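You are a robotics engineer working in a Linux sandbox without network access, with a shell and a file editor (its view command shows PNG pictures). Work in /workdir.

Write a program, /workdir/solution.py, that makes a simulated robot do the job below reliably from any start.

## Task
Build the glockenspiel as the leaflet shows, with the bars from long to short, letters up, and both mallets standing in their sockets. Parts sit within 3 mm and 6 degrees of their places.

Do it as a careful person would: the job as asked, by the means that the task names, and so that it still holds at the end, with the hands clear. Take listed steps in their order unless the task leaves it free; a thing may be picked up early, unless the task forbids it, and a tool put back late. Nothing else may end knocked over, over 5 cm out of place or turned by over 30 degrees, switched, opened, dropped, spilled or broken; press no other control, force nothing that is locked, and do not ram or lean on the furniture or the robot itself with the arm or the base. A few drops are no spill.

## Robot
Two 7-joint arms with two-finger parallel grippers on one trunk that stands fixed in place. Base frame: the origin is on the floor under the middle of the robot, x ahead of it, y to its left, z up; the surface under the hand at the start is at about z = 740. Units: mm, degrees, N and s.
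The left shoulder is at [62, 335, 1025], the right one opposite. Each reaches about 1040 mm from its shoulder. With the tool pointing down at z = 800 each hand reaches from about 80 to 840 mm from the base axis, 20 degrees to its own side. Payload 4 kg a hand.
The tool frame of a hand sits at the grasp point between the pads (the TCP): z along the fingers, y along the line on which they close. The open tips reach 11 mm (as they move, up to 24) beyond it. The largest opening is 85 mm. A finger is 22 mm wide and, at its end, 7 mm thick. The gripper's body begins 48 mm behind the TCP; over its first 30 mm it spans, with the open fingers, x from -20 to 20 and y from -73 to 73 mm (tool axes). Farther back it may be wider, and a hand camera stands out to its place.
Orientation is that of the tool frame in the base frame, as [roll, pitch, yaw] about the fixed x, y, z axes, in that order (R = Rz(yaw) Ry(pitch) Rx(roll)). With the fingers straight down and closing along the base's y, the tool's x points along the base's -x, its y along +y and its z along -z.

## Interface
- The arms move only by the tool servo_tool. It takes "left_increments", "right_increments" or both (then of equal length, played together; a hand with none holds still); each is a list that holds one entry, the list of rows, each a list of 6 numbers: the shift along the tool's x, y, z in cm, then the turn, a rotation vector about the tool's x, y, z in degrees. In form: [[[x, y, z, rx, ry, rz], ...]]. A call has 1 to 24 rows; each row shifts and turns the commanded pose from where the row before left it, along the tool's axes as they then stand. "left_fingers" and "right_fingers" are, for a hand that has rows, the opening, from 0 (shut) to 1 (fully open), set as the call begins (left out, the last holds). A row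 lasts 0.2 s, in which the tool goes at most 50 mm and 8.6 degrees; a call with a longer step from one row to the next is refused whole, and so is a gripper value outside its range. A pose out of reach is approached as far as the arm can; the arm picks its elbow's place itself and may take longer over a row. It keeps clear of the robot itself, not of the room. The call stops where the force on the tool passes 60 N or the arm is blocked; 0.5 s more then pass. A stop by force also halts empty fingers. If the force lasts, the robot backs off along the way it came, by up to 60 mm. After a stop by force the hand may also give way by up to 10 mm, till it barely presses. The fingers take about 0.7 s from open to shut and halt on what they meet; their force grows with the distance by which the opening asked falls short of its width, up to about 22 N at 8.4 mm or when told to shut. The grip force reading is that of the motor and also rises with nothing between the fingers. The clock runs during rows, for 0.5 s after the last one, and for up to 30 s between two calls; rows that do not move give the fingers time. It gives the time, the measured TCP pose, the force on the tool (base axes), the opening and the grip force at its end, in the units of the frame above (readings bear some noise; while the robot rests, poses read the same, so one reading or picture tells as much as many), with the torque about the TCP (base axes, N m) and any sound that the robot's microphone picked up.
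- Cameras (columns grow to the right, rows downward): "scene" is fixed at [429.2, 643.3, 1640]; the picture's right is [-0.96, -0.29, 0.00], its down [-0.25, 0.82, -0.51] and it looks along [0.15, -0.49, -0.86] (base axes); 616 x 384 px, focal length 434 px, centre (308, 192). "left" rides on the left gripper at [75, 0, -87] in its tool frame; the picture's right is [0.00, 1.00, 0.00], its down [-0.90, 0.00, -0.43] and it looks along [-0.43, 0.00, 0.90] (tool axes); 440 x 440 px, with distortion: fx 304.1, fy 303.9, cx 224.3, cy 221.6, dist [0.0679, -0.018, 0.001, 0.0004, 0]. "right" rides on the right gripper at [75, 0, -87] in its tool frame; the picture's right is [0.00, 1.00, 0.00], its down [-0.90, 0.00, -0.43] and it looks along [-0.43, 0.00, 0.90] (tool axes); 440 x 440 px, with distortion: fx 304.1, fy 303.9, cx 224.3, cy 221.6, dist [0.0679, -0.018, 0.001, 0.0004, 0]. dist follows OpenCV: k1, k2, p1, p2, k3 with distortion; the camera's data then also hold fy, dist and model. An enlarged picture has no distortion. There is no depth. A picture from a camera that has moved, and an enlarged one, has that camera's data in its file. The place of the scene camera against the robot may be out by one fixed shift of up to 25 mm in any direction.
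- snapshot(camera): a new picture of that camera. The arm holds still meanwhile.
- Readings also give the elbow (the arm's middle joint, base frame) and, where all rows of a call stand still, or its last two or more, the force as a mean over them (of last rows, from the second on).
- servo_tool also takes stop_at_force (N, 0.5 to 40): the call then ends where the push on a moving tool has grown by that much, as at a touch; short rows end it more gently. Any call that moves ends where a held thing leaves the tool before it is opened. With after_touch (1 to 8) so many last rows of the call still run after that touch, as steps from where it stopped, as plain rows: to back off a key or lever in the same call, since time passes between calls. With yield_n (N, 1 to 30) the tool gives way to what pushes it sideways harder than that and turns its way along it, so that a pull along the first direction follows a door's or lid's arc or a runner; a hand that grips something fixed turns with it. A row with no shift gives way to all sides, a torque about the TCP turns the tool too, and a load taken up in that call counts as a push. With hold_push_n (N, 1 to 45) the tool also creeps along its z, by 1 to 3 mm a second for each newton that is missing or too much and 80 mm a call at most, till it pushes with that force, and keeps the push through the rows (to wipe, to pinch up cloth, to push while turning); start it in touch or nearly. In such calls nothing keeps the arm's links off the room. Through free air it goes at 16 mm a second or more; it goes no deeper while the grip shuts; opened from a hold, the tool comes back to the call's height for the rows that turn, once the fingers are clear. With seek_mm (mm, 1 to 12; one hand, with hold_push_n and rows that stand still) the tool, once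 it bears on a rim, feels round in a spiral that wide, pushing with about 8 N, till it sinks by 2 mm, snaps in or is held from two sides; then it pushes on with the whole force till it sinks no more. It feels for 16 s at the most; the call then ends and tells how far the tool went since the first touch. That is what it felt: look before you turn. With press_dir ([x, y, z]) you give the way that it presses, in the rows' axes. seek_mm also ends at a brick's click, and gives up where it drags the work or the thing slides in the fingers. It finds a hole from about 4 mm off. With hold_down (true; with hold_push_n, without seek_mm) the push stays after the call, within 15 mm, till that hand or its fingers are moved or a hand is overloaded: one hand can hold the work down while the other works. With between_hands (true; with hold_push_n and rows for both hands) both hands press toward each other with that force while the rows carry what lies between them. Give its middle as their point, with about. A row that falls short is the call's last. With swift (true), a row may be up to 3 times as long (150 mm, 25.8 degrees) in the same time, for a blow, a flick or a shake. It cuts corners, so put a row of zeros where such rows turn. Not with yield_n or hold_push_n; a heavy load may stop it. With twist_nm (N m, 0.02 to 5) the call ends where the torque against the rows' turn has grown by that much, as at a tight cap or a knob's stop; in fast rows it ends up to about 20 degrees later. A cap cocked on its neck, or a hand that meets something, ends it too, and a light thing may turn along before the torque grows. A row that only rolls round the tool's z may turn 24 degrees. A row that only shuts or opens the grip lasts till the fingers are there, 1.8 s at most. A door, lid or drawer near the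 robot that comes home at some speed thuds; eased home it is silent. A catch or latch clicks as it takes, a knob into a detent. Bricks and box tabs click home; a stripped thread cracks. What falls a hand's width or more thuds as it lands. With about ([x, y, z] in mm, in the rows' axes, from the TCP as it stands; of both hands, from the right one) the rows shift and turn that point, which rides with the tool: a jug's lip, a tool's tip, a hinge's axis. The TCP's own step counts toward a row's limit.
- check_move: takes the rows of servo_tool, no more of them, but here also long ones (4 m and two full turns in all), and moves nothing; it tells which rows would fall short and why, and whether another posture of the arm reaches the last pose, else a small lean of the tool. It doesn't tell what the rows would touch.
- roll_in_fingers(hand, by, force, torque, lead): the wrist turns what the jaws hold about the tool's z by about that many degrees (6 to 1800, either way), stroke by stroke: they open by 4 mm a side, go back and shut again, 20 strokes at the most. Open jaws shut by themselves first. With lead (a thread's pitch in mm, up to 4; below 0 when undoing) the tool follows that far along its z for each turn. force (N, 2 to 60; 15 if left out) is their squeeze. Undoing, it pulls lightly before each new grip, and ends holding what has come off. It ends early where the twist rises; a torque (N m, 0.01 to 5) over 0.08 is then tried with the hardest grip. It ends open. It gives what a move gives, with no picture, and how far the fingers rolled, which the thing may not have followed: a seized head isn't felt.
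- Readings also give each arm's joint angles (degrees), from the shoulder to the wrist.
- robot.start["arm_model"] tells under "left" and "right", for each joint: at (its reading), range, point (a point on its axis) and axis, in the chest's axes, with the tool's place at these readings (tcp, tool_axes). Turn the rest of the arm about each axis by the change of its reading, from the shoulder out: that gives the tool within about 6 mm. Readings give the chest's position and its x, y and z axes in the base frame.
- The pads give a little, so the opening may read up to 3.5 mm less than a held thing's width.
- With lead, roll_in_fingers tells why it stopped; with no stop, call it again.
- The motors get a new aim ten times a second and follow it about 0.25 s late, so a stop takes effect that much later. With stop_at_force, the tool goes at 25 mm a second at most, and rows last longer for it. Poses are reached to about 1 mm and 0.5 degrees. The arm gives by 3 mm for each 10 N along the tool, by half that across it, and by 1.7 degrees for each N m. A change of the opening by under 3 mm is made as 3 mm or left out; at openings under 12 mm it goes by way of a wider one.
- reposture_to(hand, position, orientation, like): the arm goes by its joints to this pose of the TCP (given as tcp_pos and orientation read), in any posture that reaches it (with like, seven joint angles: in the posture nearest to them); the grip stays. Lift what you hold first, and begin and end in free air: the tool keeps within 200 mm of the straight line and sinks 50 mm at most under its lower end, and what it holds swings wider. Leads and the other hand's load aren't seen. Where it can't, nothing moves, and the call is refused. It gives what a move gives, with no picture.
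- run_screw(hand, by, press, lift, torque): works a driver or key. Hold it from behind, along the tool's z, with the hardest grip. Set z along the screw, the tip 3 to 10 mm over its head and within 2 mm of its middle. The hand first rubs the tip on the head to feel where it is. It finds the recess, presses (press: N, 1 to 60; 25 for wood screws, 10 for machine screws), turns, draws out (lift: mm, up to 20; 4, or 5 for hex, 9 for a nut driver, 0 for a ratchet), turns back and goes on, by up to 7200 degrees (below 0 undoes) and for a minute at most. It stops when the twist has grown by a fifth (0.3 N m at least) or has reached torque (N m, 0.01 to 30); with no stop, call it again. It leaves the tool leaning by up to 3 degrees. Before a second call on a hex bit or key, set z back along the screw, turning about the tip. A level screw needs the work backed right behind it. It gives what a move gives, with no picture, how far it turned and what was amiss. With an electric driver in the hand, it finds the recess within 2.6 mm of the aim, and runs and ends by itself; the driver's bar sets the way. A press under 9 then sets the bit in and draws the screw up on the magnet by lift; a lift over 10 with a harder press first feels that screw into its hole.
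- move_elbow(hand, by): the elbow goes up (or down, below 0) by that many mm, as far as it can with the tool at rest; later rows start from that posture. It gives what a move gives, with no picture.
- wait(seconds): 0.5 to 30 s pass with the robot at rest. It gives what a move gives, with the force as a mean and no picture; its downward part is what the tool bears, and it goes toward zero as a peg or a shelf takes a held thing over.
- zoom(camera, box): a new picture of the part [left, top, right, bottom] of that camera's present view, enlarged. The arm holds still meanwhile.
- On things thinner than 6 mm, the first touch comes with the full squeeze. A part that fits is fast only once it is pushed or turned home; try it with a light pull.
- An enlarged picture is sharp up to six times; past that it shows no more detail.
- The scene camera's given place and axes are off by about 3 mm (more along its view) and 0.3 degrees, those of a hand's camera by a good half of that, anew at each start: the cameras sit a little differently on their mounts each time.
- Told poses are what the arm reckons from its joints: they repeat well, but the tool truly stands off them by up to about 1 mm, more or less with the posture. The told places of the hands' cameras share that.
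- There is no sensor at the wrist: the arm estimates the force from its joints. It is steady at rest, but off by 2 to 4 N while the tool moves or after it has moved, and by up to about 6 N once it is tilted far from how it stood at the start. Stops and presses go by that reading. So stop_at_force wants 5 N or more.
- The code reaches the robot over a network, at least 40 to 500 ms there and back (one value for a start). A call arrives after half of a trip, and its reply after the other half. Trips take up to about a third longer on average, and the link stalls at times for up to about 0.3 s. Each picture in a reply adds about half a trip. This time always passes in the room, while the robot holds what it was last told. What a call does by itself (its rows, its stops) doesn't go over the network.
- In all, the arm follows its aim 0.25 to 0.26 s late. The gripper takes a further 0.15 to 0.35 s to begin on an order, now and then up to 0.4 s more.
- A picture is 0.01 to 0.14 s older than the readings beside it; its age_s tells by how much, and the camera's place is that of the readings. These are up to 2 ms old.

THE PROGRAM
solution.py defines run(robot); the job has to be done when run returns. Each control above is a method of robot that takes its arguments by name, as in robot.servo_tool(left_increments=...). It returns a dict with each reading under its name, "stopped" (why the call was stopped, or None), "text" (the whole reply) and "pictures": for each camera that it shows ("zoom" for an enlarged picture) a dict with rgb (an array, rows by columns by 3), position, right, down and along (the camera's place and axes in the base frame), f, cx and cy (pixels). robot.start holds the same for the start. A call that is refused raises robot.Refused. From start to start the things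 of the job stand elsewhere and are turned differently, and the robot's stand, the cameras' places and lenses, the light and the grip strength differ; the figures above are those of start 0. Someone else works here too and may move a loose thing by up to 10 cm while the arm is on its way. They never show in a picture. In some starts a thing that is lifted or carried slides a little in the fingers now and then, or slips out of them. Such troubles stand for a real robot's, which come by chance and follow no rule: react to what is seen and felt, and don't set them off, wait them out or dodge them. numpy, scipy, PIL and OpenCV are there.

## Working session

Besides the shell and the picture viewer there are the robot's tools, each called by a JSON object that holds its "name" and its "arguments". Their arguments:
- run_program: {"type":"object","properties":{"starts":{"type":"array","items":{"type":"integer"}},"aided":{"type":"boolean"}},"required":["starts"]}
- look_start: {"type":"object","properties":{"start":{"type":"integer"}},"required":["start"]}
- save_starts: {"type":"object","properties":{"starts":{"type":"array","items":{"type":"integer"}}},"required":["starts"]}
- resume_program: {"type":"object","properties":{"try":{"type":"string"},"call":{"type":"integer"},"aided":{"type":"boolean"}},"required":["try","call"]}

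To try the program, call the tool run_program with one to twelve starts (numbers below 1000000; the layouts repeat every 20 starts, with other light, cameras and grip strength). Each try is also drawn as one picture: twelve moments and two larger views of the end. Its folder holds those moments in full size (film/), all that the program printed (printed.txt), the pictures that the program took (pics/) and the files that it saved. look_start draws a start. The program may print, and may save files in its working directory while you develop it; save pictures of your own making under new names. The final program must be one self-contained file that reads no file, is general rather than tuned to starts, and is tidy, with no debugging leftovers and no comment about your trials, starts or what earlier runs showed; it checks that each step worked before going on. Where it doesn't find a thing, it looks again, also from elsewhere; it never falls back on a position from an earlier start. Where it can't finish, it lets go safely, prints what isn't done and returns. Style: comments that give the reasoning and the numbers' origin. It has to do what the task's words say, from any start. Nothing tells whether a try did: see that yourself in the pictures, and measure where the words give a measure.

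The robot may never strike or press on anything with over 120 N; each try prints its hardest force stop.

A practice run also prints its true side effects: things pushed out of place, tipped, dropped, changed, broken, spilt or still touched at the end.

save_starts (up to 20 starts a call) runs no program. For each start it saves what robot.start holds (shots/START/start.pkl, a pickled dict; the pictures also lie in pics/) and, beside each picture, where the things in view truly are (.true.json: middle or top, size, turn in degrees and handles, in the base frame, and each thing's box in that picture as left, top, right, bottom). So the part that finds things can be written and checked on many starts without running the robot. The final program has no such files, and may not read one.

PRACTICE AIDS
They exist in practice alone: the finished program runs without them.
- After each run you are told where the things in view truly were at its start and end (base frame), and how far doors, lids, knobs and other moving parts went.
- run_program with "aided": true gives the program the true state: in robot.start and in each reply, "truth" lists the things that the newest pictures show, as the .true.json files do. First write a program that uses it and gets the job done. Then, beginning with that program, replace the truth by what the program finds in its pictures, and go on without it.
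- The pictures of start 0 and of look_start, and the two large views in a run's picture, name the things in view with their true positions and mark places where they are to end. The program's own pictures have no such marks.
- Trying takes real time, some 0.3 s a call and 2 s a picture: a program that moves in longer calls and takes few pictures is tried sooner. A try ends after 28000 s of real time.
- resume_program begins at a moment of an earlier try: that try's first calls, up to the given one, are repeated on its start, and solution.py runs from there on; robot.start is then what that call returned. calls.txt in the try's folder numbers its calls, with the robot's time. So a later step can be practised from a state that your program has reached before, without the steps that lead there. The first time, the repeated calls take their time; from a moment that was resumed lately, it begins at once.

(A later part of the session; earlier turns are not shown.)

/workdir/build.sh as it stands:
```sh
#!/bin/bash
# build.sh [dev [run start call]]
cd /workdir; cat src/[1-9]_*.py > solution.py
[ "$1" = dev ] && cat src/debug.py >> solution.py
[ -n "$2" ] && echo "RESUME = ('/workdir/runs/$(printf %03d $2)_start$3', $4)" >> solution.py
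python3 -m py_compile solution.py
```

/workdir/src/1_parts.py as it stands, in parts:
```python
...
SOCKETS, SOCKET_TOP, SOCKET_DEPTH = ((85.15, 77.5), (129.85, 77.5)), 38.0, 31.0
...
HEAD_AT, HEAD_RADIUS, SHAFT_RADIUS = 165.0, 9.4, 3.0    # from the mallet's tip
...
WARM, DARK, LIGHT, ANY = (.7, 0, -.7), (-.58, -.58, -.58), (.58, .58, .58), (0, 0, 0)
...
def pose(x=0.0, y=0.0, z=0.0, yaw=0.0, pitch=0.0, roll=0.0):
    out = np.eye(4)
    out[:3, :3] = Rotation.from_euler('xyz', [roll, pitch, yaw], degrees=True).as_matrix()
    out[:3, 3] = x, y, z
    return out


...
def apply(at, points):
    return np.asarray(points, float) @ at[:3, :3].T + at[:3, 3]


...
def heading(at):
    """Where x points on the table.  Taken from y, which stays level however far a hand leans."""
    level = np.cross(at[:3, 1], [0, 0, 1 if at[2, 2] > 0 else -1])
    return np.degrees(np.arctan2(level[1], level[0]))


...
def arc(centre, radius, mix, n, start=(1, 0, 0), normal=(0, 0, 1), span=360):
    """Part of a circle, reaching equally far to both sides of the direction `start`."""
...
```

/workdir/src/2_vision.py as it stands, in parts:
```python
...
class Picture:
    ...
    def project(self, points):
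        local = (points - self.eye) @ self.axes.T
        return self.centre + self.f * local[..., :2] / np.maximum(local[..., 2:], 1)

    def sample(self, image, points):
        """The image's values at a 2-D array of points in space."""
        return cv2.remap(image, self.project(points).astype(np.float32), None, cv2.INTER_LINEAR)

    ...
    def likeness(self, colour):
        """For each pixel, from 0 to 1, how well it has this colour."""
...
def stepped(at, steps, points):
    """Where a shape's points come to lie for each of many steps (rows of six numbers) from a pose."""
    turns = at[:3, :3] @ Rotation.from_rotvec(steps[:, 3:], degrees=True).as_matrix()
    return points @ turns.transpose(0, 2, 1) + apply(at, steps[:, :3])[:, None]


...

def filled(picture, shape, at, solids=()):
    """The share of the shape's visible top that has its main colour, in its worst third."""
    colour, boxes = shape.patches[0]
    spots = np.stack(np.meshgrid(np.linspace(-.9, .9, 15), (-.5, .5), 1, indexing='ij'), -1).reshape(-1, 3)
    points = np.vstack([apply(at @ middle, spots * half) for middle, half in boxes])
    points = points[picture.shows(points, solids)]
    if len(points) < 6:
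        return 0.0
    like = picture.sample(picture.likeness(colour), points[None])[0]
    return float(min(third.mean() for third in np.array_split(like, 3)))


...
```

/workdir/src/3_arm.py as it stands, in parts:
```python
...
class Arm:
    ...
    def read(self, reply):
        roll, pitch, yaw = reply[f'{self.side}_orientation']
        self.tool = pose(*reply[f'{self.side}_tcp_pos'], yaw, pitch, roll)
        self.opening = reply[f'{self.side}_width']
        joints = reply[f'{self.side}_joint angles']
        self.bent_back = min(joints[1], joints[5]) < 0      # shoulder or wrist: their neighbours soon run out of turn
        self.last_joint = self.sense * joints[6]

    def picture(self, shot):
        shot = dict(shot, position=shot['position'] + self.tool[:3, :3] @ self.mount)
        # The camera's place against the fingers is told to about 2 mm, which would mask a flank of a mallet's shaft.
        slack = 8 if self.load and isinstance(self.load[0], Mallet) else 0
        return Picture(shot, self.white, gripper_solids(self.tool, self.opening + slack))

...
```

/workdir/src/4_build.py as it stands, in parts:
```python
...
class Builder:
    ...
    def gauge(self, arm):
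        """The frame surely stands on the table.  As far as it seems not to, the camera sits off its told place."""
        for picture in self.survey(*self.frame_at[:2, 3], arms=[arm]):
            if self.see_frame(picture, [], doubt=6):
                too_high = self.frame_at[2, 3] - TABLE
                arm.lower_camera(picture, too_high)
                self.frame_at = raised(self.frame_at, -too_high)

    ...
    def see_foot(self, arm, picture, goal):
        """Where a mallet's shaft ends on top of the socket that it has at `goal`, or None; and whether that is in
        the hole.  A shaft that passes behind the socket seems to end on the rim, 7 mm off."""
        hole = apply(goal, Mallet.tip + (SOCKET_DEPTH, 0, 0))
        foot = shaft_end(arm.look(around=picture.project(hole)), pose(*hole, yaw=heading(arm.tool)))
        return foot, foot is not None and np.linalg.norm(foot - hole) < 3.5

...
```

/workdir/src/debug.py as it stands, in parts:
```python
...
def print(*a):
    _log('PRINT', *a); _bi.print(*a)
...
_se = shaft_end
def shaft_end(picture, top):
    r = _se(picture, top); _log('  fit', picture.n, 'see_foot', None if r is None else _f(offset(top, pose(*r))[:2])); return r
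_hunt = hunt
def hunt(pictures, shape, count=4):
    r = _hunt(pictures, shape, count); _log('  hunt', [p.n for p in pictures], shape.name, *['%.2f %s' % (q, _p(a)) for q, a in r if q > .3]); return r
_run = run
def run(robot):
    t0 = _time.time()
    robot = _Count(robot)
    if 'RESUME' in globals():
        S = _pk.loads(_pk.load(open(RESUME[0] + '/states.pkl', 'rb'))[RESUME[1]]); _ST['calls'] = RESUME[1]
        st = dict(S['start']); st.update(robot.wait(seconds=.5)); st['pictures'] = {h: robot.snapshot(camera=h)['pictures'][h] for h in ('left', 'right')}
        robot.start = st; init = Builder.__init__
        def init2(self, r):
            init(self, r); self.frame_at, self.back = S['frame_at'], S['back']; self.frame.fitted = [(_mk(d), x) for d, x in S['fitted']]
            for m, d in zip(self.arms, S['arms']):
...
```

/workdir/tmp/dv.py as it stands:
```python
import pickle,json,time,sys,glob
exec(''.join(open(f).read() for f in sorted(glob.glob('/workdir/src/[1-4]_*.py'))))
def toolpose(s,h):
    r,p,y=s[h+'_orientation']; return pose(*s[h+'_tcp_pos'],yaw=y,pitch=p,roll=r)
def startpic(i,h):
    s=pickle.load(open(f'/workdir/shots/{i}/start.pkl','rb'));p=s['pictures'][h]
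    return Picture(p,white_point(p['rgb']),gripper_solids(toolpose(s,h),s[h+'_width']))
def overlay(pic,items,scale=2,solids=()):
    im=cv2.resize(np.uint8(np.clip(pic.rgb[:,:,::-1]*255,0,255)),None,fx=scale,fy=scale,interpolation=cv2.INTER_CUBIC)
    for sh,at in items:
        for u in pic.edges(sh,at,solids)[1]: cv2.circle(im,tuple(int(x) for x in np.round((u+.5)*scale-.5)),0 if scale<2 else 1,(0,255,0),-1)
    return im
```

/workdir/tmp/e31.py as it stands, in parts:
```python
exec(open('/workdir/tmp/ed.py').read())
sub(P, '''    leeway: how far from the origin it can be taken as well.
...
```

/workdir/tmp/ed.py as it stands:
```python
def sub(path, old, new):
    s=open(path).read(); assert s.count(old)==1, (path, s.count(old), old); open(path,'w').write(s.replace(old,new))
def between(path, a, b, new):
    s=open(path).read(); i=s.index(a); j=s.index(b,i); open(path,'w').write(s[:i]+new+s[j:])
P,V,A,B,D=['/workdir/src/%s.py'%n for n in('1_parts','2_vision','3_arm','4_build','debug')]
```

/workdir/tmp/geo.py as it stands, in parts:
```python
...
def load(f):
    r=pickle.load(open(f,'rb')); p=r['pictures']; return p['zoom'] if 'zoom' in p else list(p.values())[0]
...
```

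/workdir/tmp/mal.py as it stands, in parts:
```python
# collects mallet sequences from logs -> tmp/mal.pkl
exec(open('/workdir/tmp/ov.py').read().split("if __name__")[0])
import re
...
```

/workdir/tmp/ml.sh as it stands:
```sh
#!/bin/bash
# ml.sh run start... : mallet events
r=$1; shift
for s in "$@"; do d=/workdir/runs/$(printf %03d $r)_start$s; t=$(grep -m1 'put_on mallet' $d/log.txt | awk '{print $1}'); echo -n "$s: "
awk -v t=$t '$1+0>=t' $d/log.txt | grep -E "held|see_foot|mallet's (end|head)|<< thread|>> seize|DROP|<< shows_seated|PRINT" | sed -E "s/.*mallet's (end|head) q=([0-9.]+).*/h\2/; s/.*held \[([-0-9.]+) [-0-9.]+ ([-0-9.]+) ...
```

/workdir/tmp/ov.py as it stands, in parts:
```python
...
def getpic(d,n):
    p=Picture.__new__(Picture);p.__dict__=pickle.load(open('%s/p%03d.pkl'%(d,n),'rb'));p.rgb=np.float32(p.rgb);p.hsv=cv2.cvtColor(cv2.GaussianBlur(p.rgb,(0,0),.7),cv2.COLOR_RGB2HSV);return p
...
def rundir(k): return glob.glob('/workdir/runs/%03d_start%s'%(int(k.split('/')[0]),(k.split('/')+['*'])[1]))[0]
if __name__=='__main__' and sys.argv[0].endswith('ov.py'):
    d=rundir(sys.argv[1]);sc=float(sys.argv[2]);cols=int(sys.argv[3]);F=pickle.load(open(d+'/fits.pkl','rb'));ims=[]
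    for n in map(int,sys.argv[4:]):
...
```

View /workdir/tmp/a.png

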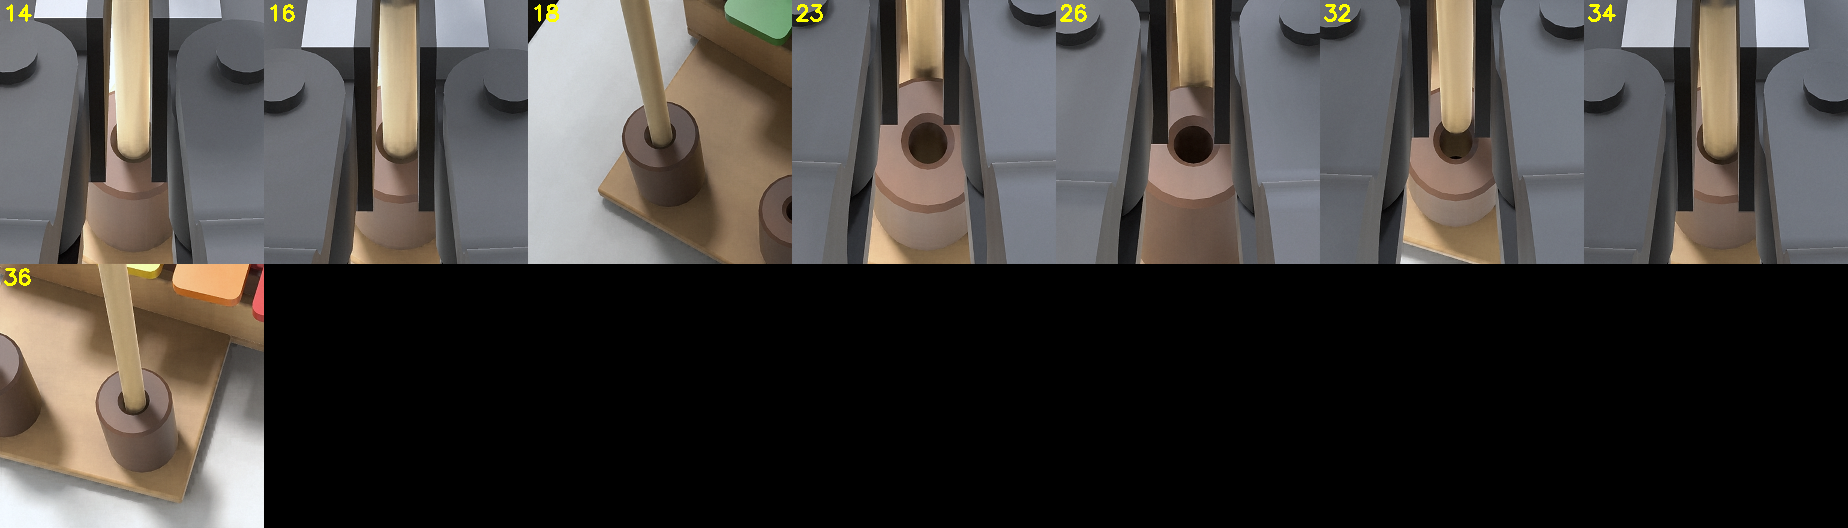

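```bash
cd /workdir && cat > tmp/m16.py <<'EOF'
exec(open('/workdir/tmp/ov.py').read().split("if __name__")[0])
import re
def se(picture, top, mode):
    steps = np.array(list(product(np.arange(-10, 10, .15), np.arange(-3, 3, .15), *[[0]] * 4)))
    towards = apply(np.linalg.inv(top), picture.eye) * (1, 1, 0)
    light = np.log(picture.hsv[..., 2] + .02)
    rims = [arc((0, 0, .6), SHAFT_RADIUS + grow, ANY, 15, towards, span=180)[:, :3] for grow in (-.7, .6)]
    inner, outer = (picture.sample(light, stepped(top, steps, rim)) for rim in rims)
    falls = (inner - outer).reshape(-1, 3, 5).mean(2)
    if mode==1:
        above=np.linspace((0,0,1),(0,0,12),8)
        falls*=picture.sample(picture.likeness('pale'),stepped(top,steps,above)).min(1,keepdims=True)
    if mode==2:
        above=np.linspace((0,0,0),(0,0,12),8)
        falls*=picture.sample(picture.likeness('pale'),stepped(top,steps,above)).mean(1,keepdims=True)**2
    if mode==3:
        falls*=picture.sample(picture.likeness('pale'),stepped(top,steps,rims[0])).mean(1,keepdims=True)
    best = (falls.mean(1) + falls.min(1)).argmax()
    return steps[best,:2],falls[best].min()
R=[]
for d in sorted(glob.glob('/workdir/runs/0[23][0-9]_start*')):
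    try: F=pickle.load(open(d+'/fits.pkl','rb'))
    except Exception: continue
    L=open(d+'/log.txt').read().split('\n');th=None
    for l in L:
        w=l.split()
        if '<< thread' in l: th=w[3][0]
        if len(w)>3 and w[1]=='fit' and w[3]=='see_foot' and (not R or R[-1][:2]!=(d,int(w[2]))):
            n=int(w[2]);p=getpic(d,n);fr=[f for f in F if f[0]<n and f[1]=='see_frame' and f[5]>.55]
            if not fr: continue
            hs=[apply(fr[-1][4],(x,y,SOCKET_TOP)) for x,y in SOCKETS];h=min(hs,key=lambda h:np.linalg.norm(p.project(h)-p.size/2))
            R.append((d,n,th,p,pose(*h,yaw=heading(p.tool))))
print(len(R));M=[]
for d,n,th,p,top in R:
    r=[se(p,top,m) for m in range(4)];M.append([x[1] for x in r])
    if min(x[1] for x in r)<.45 or max(np.linalg.norm(x[0]-r[0][0]) for x in r)>.5: print(d.split('/')[-1].replace('_start','/'),n,th,' | '.join('%.1f %.1f %.2f'%(*x[0],x[1]) for x in r))
print(np.percentile(M,[10,50],axis=0).round(2))
EOF
python3 tmp/m16.py
```

```text
146
020/18 391 T 3.5 2.2 0.43 | 10.0 2.2 -0.06 | 10.0 2.2 -0.06 | 4.0 2.2 0.08
020/18 394 T 5.9 1.3 0.28 | 9.4 1.3 -0.02 | 9.7 1.3 -0.02 | 4.3 1.3 0.04
021/7 200 T 0.1 -0.0 0.58 | 0.1 -0.2 0.31 | 0.7 -2.0 0.11 | 0.1 -0.0 0.51
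021/8 259 T -0.5 -0.0 0.68 | -0.5 -0.0 0.53 | -0.2 -0.2 0.44 | -0.2 -0.2 0.65
023/23 93 T -0.2 -0.2 0.74 | -0.2 -0.3 0.43 | -0.2 -0.0 0.45 | -0.2 -0.2 0.67
023/24 74 F -0.4 1.8 0.79 | -0.5 1.0 0.21 | -0.4 1.0 0.10 | -0.7 1.3 0.41
023/24 76 T -0.2 -0.5 1.27 | -0.1 -1.1 0.51 | -0.2 -0.9 0.62 | -0.4 -0.0 1.03
023/24 90 T -0.5 -0.5 1.21 | -0.4 -0.5 0.49 | -0.7 -0.3 0.22 | -0.5 -0.2 1.08
024/32 80 T 0.4 -0.0 0.68 | 1.4 2.2 0.13 | 1.4 2.2 0.13 | 0.1 -0.2 0.41
024/34 80 T -1.9 -0.6 0.96 | -10.0 1.9 0.00 | -10.0 1.8 0.00 | -1.9 -0.6 0.96
024/34 86 F -1.1 -0.3 1.18 | -9.4 2.7 -0.01 | -1.6 2.8 -0.01 | -1.1 -0.3 1.18
024/34 88 F -1.0 -0.6 1.57 | -1.3 2.5 0.02 | -1.3 2.5 0.02 | -1.0 -0.6 1.57
024/34 90 F -0.7 -0.8 1.67 | -0.1 2.5 0.01 | -1.4 -0.6 0.08 | -0.7 -0.8 1.67
024/34 93 T -2.2 -0.6 0.91 | -9.8 2.7 -0.01 | -10.0 2.4 -0.00 | -2.2 -0.6 0.90
027/35 74 T -10.0 0.7 0.10 | -10.0 0.7 0.10 | -10.0 0.7 0.10 | -10.0 0.7 0.10
027/35 77 T -10.0 0.1 0.04 | -10.0 0.1 0.04 | -10.0 0.1 0.04 | -10.0 0.1 0.04
027/35 80 T -10.0 0.3 0.02 | -10.0 0.3 0.02 | -10.0 0.3 0.02 | -10.0 0.3 0.02
027/35 83 T -10.0 -0.8 0.02 | -10.0 -0.8 0.02 | -10.0 -0.8 0.02 | -10.0 -0.8 0.02
027/37 86 T -0.7 -0.6 0.71 | 10.0 -0.0 -0.01 | 9.8 0.1 -0.01 | -0.8 -0.8 0.46
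027/39 95 F -5.3 -0.5 0.01 | 9.4 -0.8 -0.00 | 9.4 -0.8 -0.00 | 9.4 -0.8 -0.00
027/39 98 T -10.0 -0.9 0.01 | -10.0 -0.9 0.01 | -10.0 -0.9 0.01 | -10.0 -0.9 0.01
027/39 101 T -9.7 -0.2 0.01 | -9.7 -0.2 0.01 | -9.7 -0.2 0.01 | -9.7 -0.2 0.01
027/39 104 T -10.0 -0.5 0.02 | -10.0 -0.5 0.02 | -10.0 -0.5 0.02 | -10.0 -0.5 0.02
027/43 115 F -6.5 -2.4 0.75 | -5.9 -2.7 0.65 | -6.2 -2.7 0.64 | -6.8 -2.9 0.62
027/43 117 F -1.3 -0.5 0.58 | -1.3 -0.3 0.50 | -1.3 -0.2 0.53 | -2.2 -0.6 0.56
027/43 132 F 6.2 -0.9 0.57 | 6.4 -0.8 0.40 | 6.4 -0.8 0.35 | 6.2 -1.5 0.52
027/43 141 F -0.1 -0.0 1.23 | 0.5 0.6 1.02 | 0.5 0.6 0.97 | -0.1 -0.2 1.09
027/43 146 F -5.6 -0.9 0.66 | -5.6 -0.5 0.48 | -5.6 -0.6 0.42 | -6.5 -1.2 0.49
027/43 148 F 2.9 -1.8 0.85 | 2.5 -1.5 0.48 | 2.3 -1.5 0.42 | 2.2 -2.4 0.69
027/43 168 T -0.4 -0.9 1.10 | -0.2 -0.3 1.04 | -0.2 -0.8 1.07 | -0.4 -0.9 1.10
033/5 118 T 0.1 -0.9 0.85 | -0.1 -0.8 0.33 | 0.1 -3.0 0.17 | -0.1 -0.9 0.73
033/5 130 T 0.8 -0.3 0.92 | 2.0 1.6 0.06 | 1.9 1.6 0.05 | 0.7 0.3 0.26
034/45 74 T -0.1 0.4 1.14 | -0.1 0.4 0.83 | 0.1 -0.2 0.73 | -0.1 0.4 1.13
034/45 86 T 0.5 0.1 0.91 | 0.7 1.3 0.16 | 0.7 1.2 0.19 | 0.5 0.3 0.36
034/47 80 T -0.5 -0.8 0.50 | -0.7 -0.9 0.32 | -0.7 -0.9 0.24 | -0.5 -0.8 0.45
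034/48 74 T -0.4 0.3 0.77 | -0.7 -0.3 0.61 | -0.4 0.1 0.62 | -0.4 0.3 0.76
034/49 116 T 5.8 2.2 0.37 | 9.8 2.5 -0.01 | 9.8 2.5 -0.01 | 9.8 2.4 -0.00
034/52 80 T 1.0 -0.2 0.69 | 4.4 -3.0 0.02 | 1.4 -3.0 0.05 | 0.8 -0.0 0.33
035/49 23 T 4.4 2.4 0.36 | 10.0 2.4 0.00 | 10.0 2.4 0.00 | -7.7 -0.0 0.05
035/49 26 T 4.3 1.3 0.37 | 9.2 1.8 0.00 | 10.0 1.8 -0.01 | 4.1 1.6 0.08
[[0.56 0.02 0.02 0.35]
 [0.87 0.79 0.8  0.81]]
```

```bash
cd /workdir && cat > tmp/m17.py <<'EOF'
exec(open('/workdir/tmp/m16.py').read().split("print(len(R))")[0])
bad={('020_start18',391),('020_start18',394),('034_start49',116),('035_start49',23),('035_start49',26)}
rows=[]
for d,n,th,p,top in R:
    s,f=se(p,top,0)
    if f<.25: continue
    at=top@pose(*s);towards = apply(np.linalg.inv(top), p.eye) * (1, 1, 0)
    rim=arc((0, 0, .6), 2.3, ANY, 15, towards, span=180)[:, :3];up=np.linspace((0,0,1),(0,0,14),14)
    c=p.sample(p.rgb,apply(at,[rim]))[0].mean(0);u=p.sample(p.rgb,apply(at,[up]))[0]
    hsv=cv2.cvtColor(np.float32([[c]]),cv2.COLOR_RGB2HSV)[0,0];hu=cv2.cvtColor(np.float32([[u.mean(0)]]),cv2.COLOR_RGB2HSV)[0,0]
    v=np.log(u.max(1)+.02)
    # yellowness fall
    Y=np.log(p.rgb[...,1]+.02)
    rows.append(((d.split('/')[-1],n) in bad,hsv[0],hsv[1],hu[0],hu[1],np.abs(np.diff(v)).max(),np.log(c.max()+.02)-v.min(),f))
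rows=np.array(rows,float);np.set_printoptions(precision=2,suppress=True,linewidth=150)
print('hue sat hueUp satUp step dip fall');print(np.percentile(rows[rows[:,0]==0][:,1:],[0,2,10,50,90,98,100],axis=0));print(rows[rows[:,0]==1][:,1:])
sel=[r for r in R if (r[0].split('/')[-1],r[1]) in {('020_start18',391),('024_start34',80),('034_start52',80),('033_start5',130),('027_start37',86),('034_start47',80)}]
cv2.imwrite('/workdir/tmp/a.png',np.hstack([overlay(r[3],[],.6) for r in sel]))
EOF
python3 tmp/m17.py
```

```text
hue sat hueUp satUp step dip fall
[[29.79  0.17 21.85  0.04  0.   -0.3   0.5 ]
 [30.34  0.28 31.69  0.11  0.01 -0.28  0.57]
 [31.81  0.32 33.29  0.29  0.01 -0.24  0.68]
 [34.06  0.4  35.07  0.39  0.03 -0.17  0.89]
 [37.76  0.46 38.88  0.48  0.04 -0.01  1.14]
 [39.26  0.49 65.85  0.53  0.05  0.05  1.29]
 [41.57  0.53 83.85  0.53  0.06  0.08  1.67]]
[[19.78  0.27 18.9   0.19  0.35  0.06  0.43]
 [16.96  0.18 25.7   0.23  0.29  0.3   0.28]
 [16.    0.18 30.27  0.29  0.41  0.46  0.37]
 [18.18  0.25 16.28  0.19  0.01 -0.25  0.36]
 [17.35  0.25 26.98  0.26  0.22 -0.09  0.37]]
```

View /workdir/tmp/a.png

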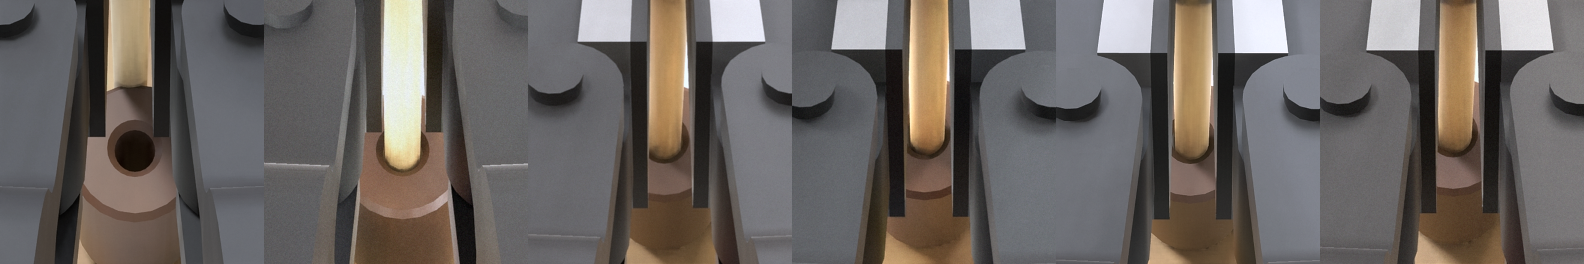

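```bash
cd /workdir && cat > tmp/e32.py <<'EOF'
exec(open('/workdir/tmp/ed.py').read())
between(V, '''def shaft_end(picture, top):''', '''def filled(''', '''def shaft_end(picture, top):
    """Where an upright mallet's light shaft ends on the dark top of a socket, or None if it ends elsewhere."""
    steps = np.array(list(product(np.arange(-10, 10, .15), np.arange(-3, 3, .15), *[[0]] * 4)))
    light, towards = np.log(picture.hsv[..., 2] + .02), apply(np.linalg.inv(top), picture.eye) * (1, 1, 0)
    inner, outer = (stepped(top, steps, arc((0, 0, .6), SHAFT_RADIUS + grow, ANY, 15, towards, span=180)[:, :3])
                    for grow in (-.7, .6))
    falls = picture.sample(light, inner) - picture.sample(light, outer)
    falls = falls.reshape(-1, 3, 5).mean(2)     # at one flank, at the end and at the other flank
    best = (falls.mean(1) + falls.min(1)).argmax()
    # Shading along the shaft falls by under .1.  A glossy socket is light too, but its hue is 18, the shaft's 35.
    hue = np.median(picture.sample(picture.hsv, inner[[best]])[..., 0])
    return apply(top, steps[best, :3]) if falls[best].min() > .35 and 25 < hue < 70 else None


''')
sub(B, '''        """Where a mallet's shaft ends on top of the socket that it has at `goal`, or None; and whether that is in
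        the hole.  A shaft that passes behind the socket seems to end on the rim, 7 mm off."""
''', '''        """Where a mallet that is meant to stand at `goal` ends on its socket's top, or None; and whether that is
        in the hole, whose chamfer has a radius of 4.3 mm."""
''')
sub(B, "np.linalg.norm(foot - hole) < 3.5", "np.linalg.norm(foot - hole) < 4.3")
EOF
python3 tmp/e32.py && cat > tmp/m18.py <<'EOF'
exec(open('/workdir/tmp/m16.py').read().split("print(len(R))")[0])
for d,n,th,p,top in R:
    f=shaft_end(p,top)
    if f is None or np.linalg.norm(f-top[:3,3])>2.5: print(d.split('/')[-1].replace('_start','/'),n,th,None if f is None else round(np.linalg.norm(f-top[:3,3]),1),end='; ')
EOF
python3 tmp/m18.py; ./build.sh dev; cp -r src tmp/src_035
```

```text
020/18 391 T None; 020/18 394 T None; 021/8 287 F 2.7; 021/8 348 F 5.7; 021/8 350 F 4.2; 023/23 107 F 7.6; 024/28 92 F 2.5; 024/29 93 F 4.3; 027/35 74 T None; 027/35 77 T None; 027/35 80 T None; 027/35 83 T None; 027/39 95 F None; 027/39 98 T None; 027/39 101 T None; 027/39 104 T None; 027/43 115 F 7.0; 027/43 132 F 6.3; 027/43 146 F 5.7; 027/43 148 F 3.4; 034/46 74 T 2.8; 034/49 116 T None; 035/49 23 T None; 035/49 26 T None; 035/49 32 F 4.2; 
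```

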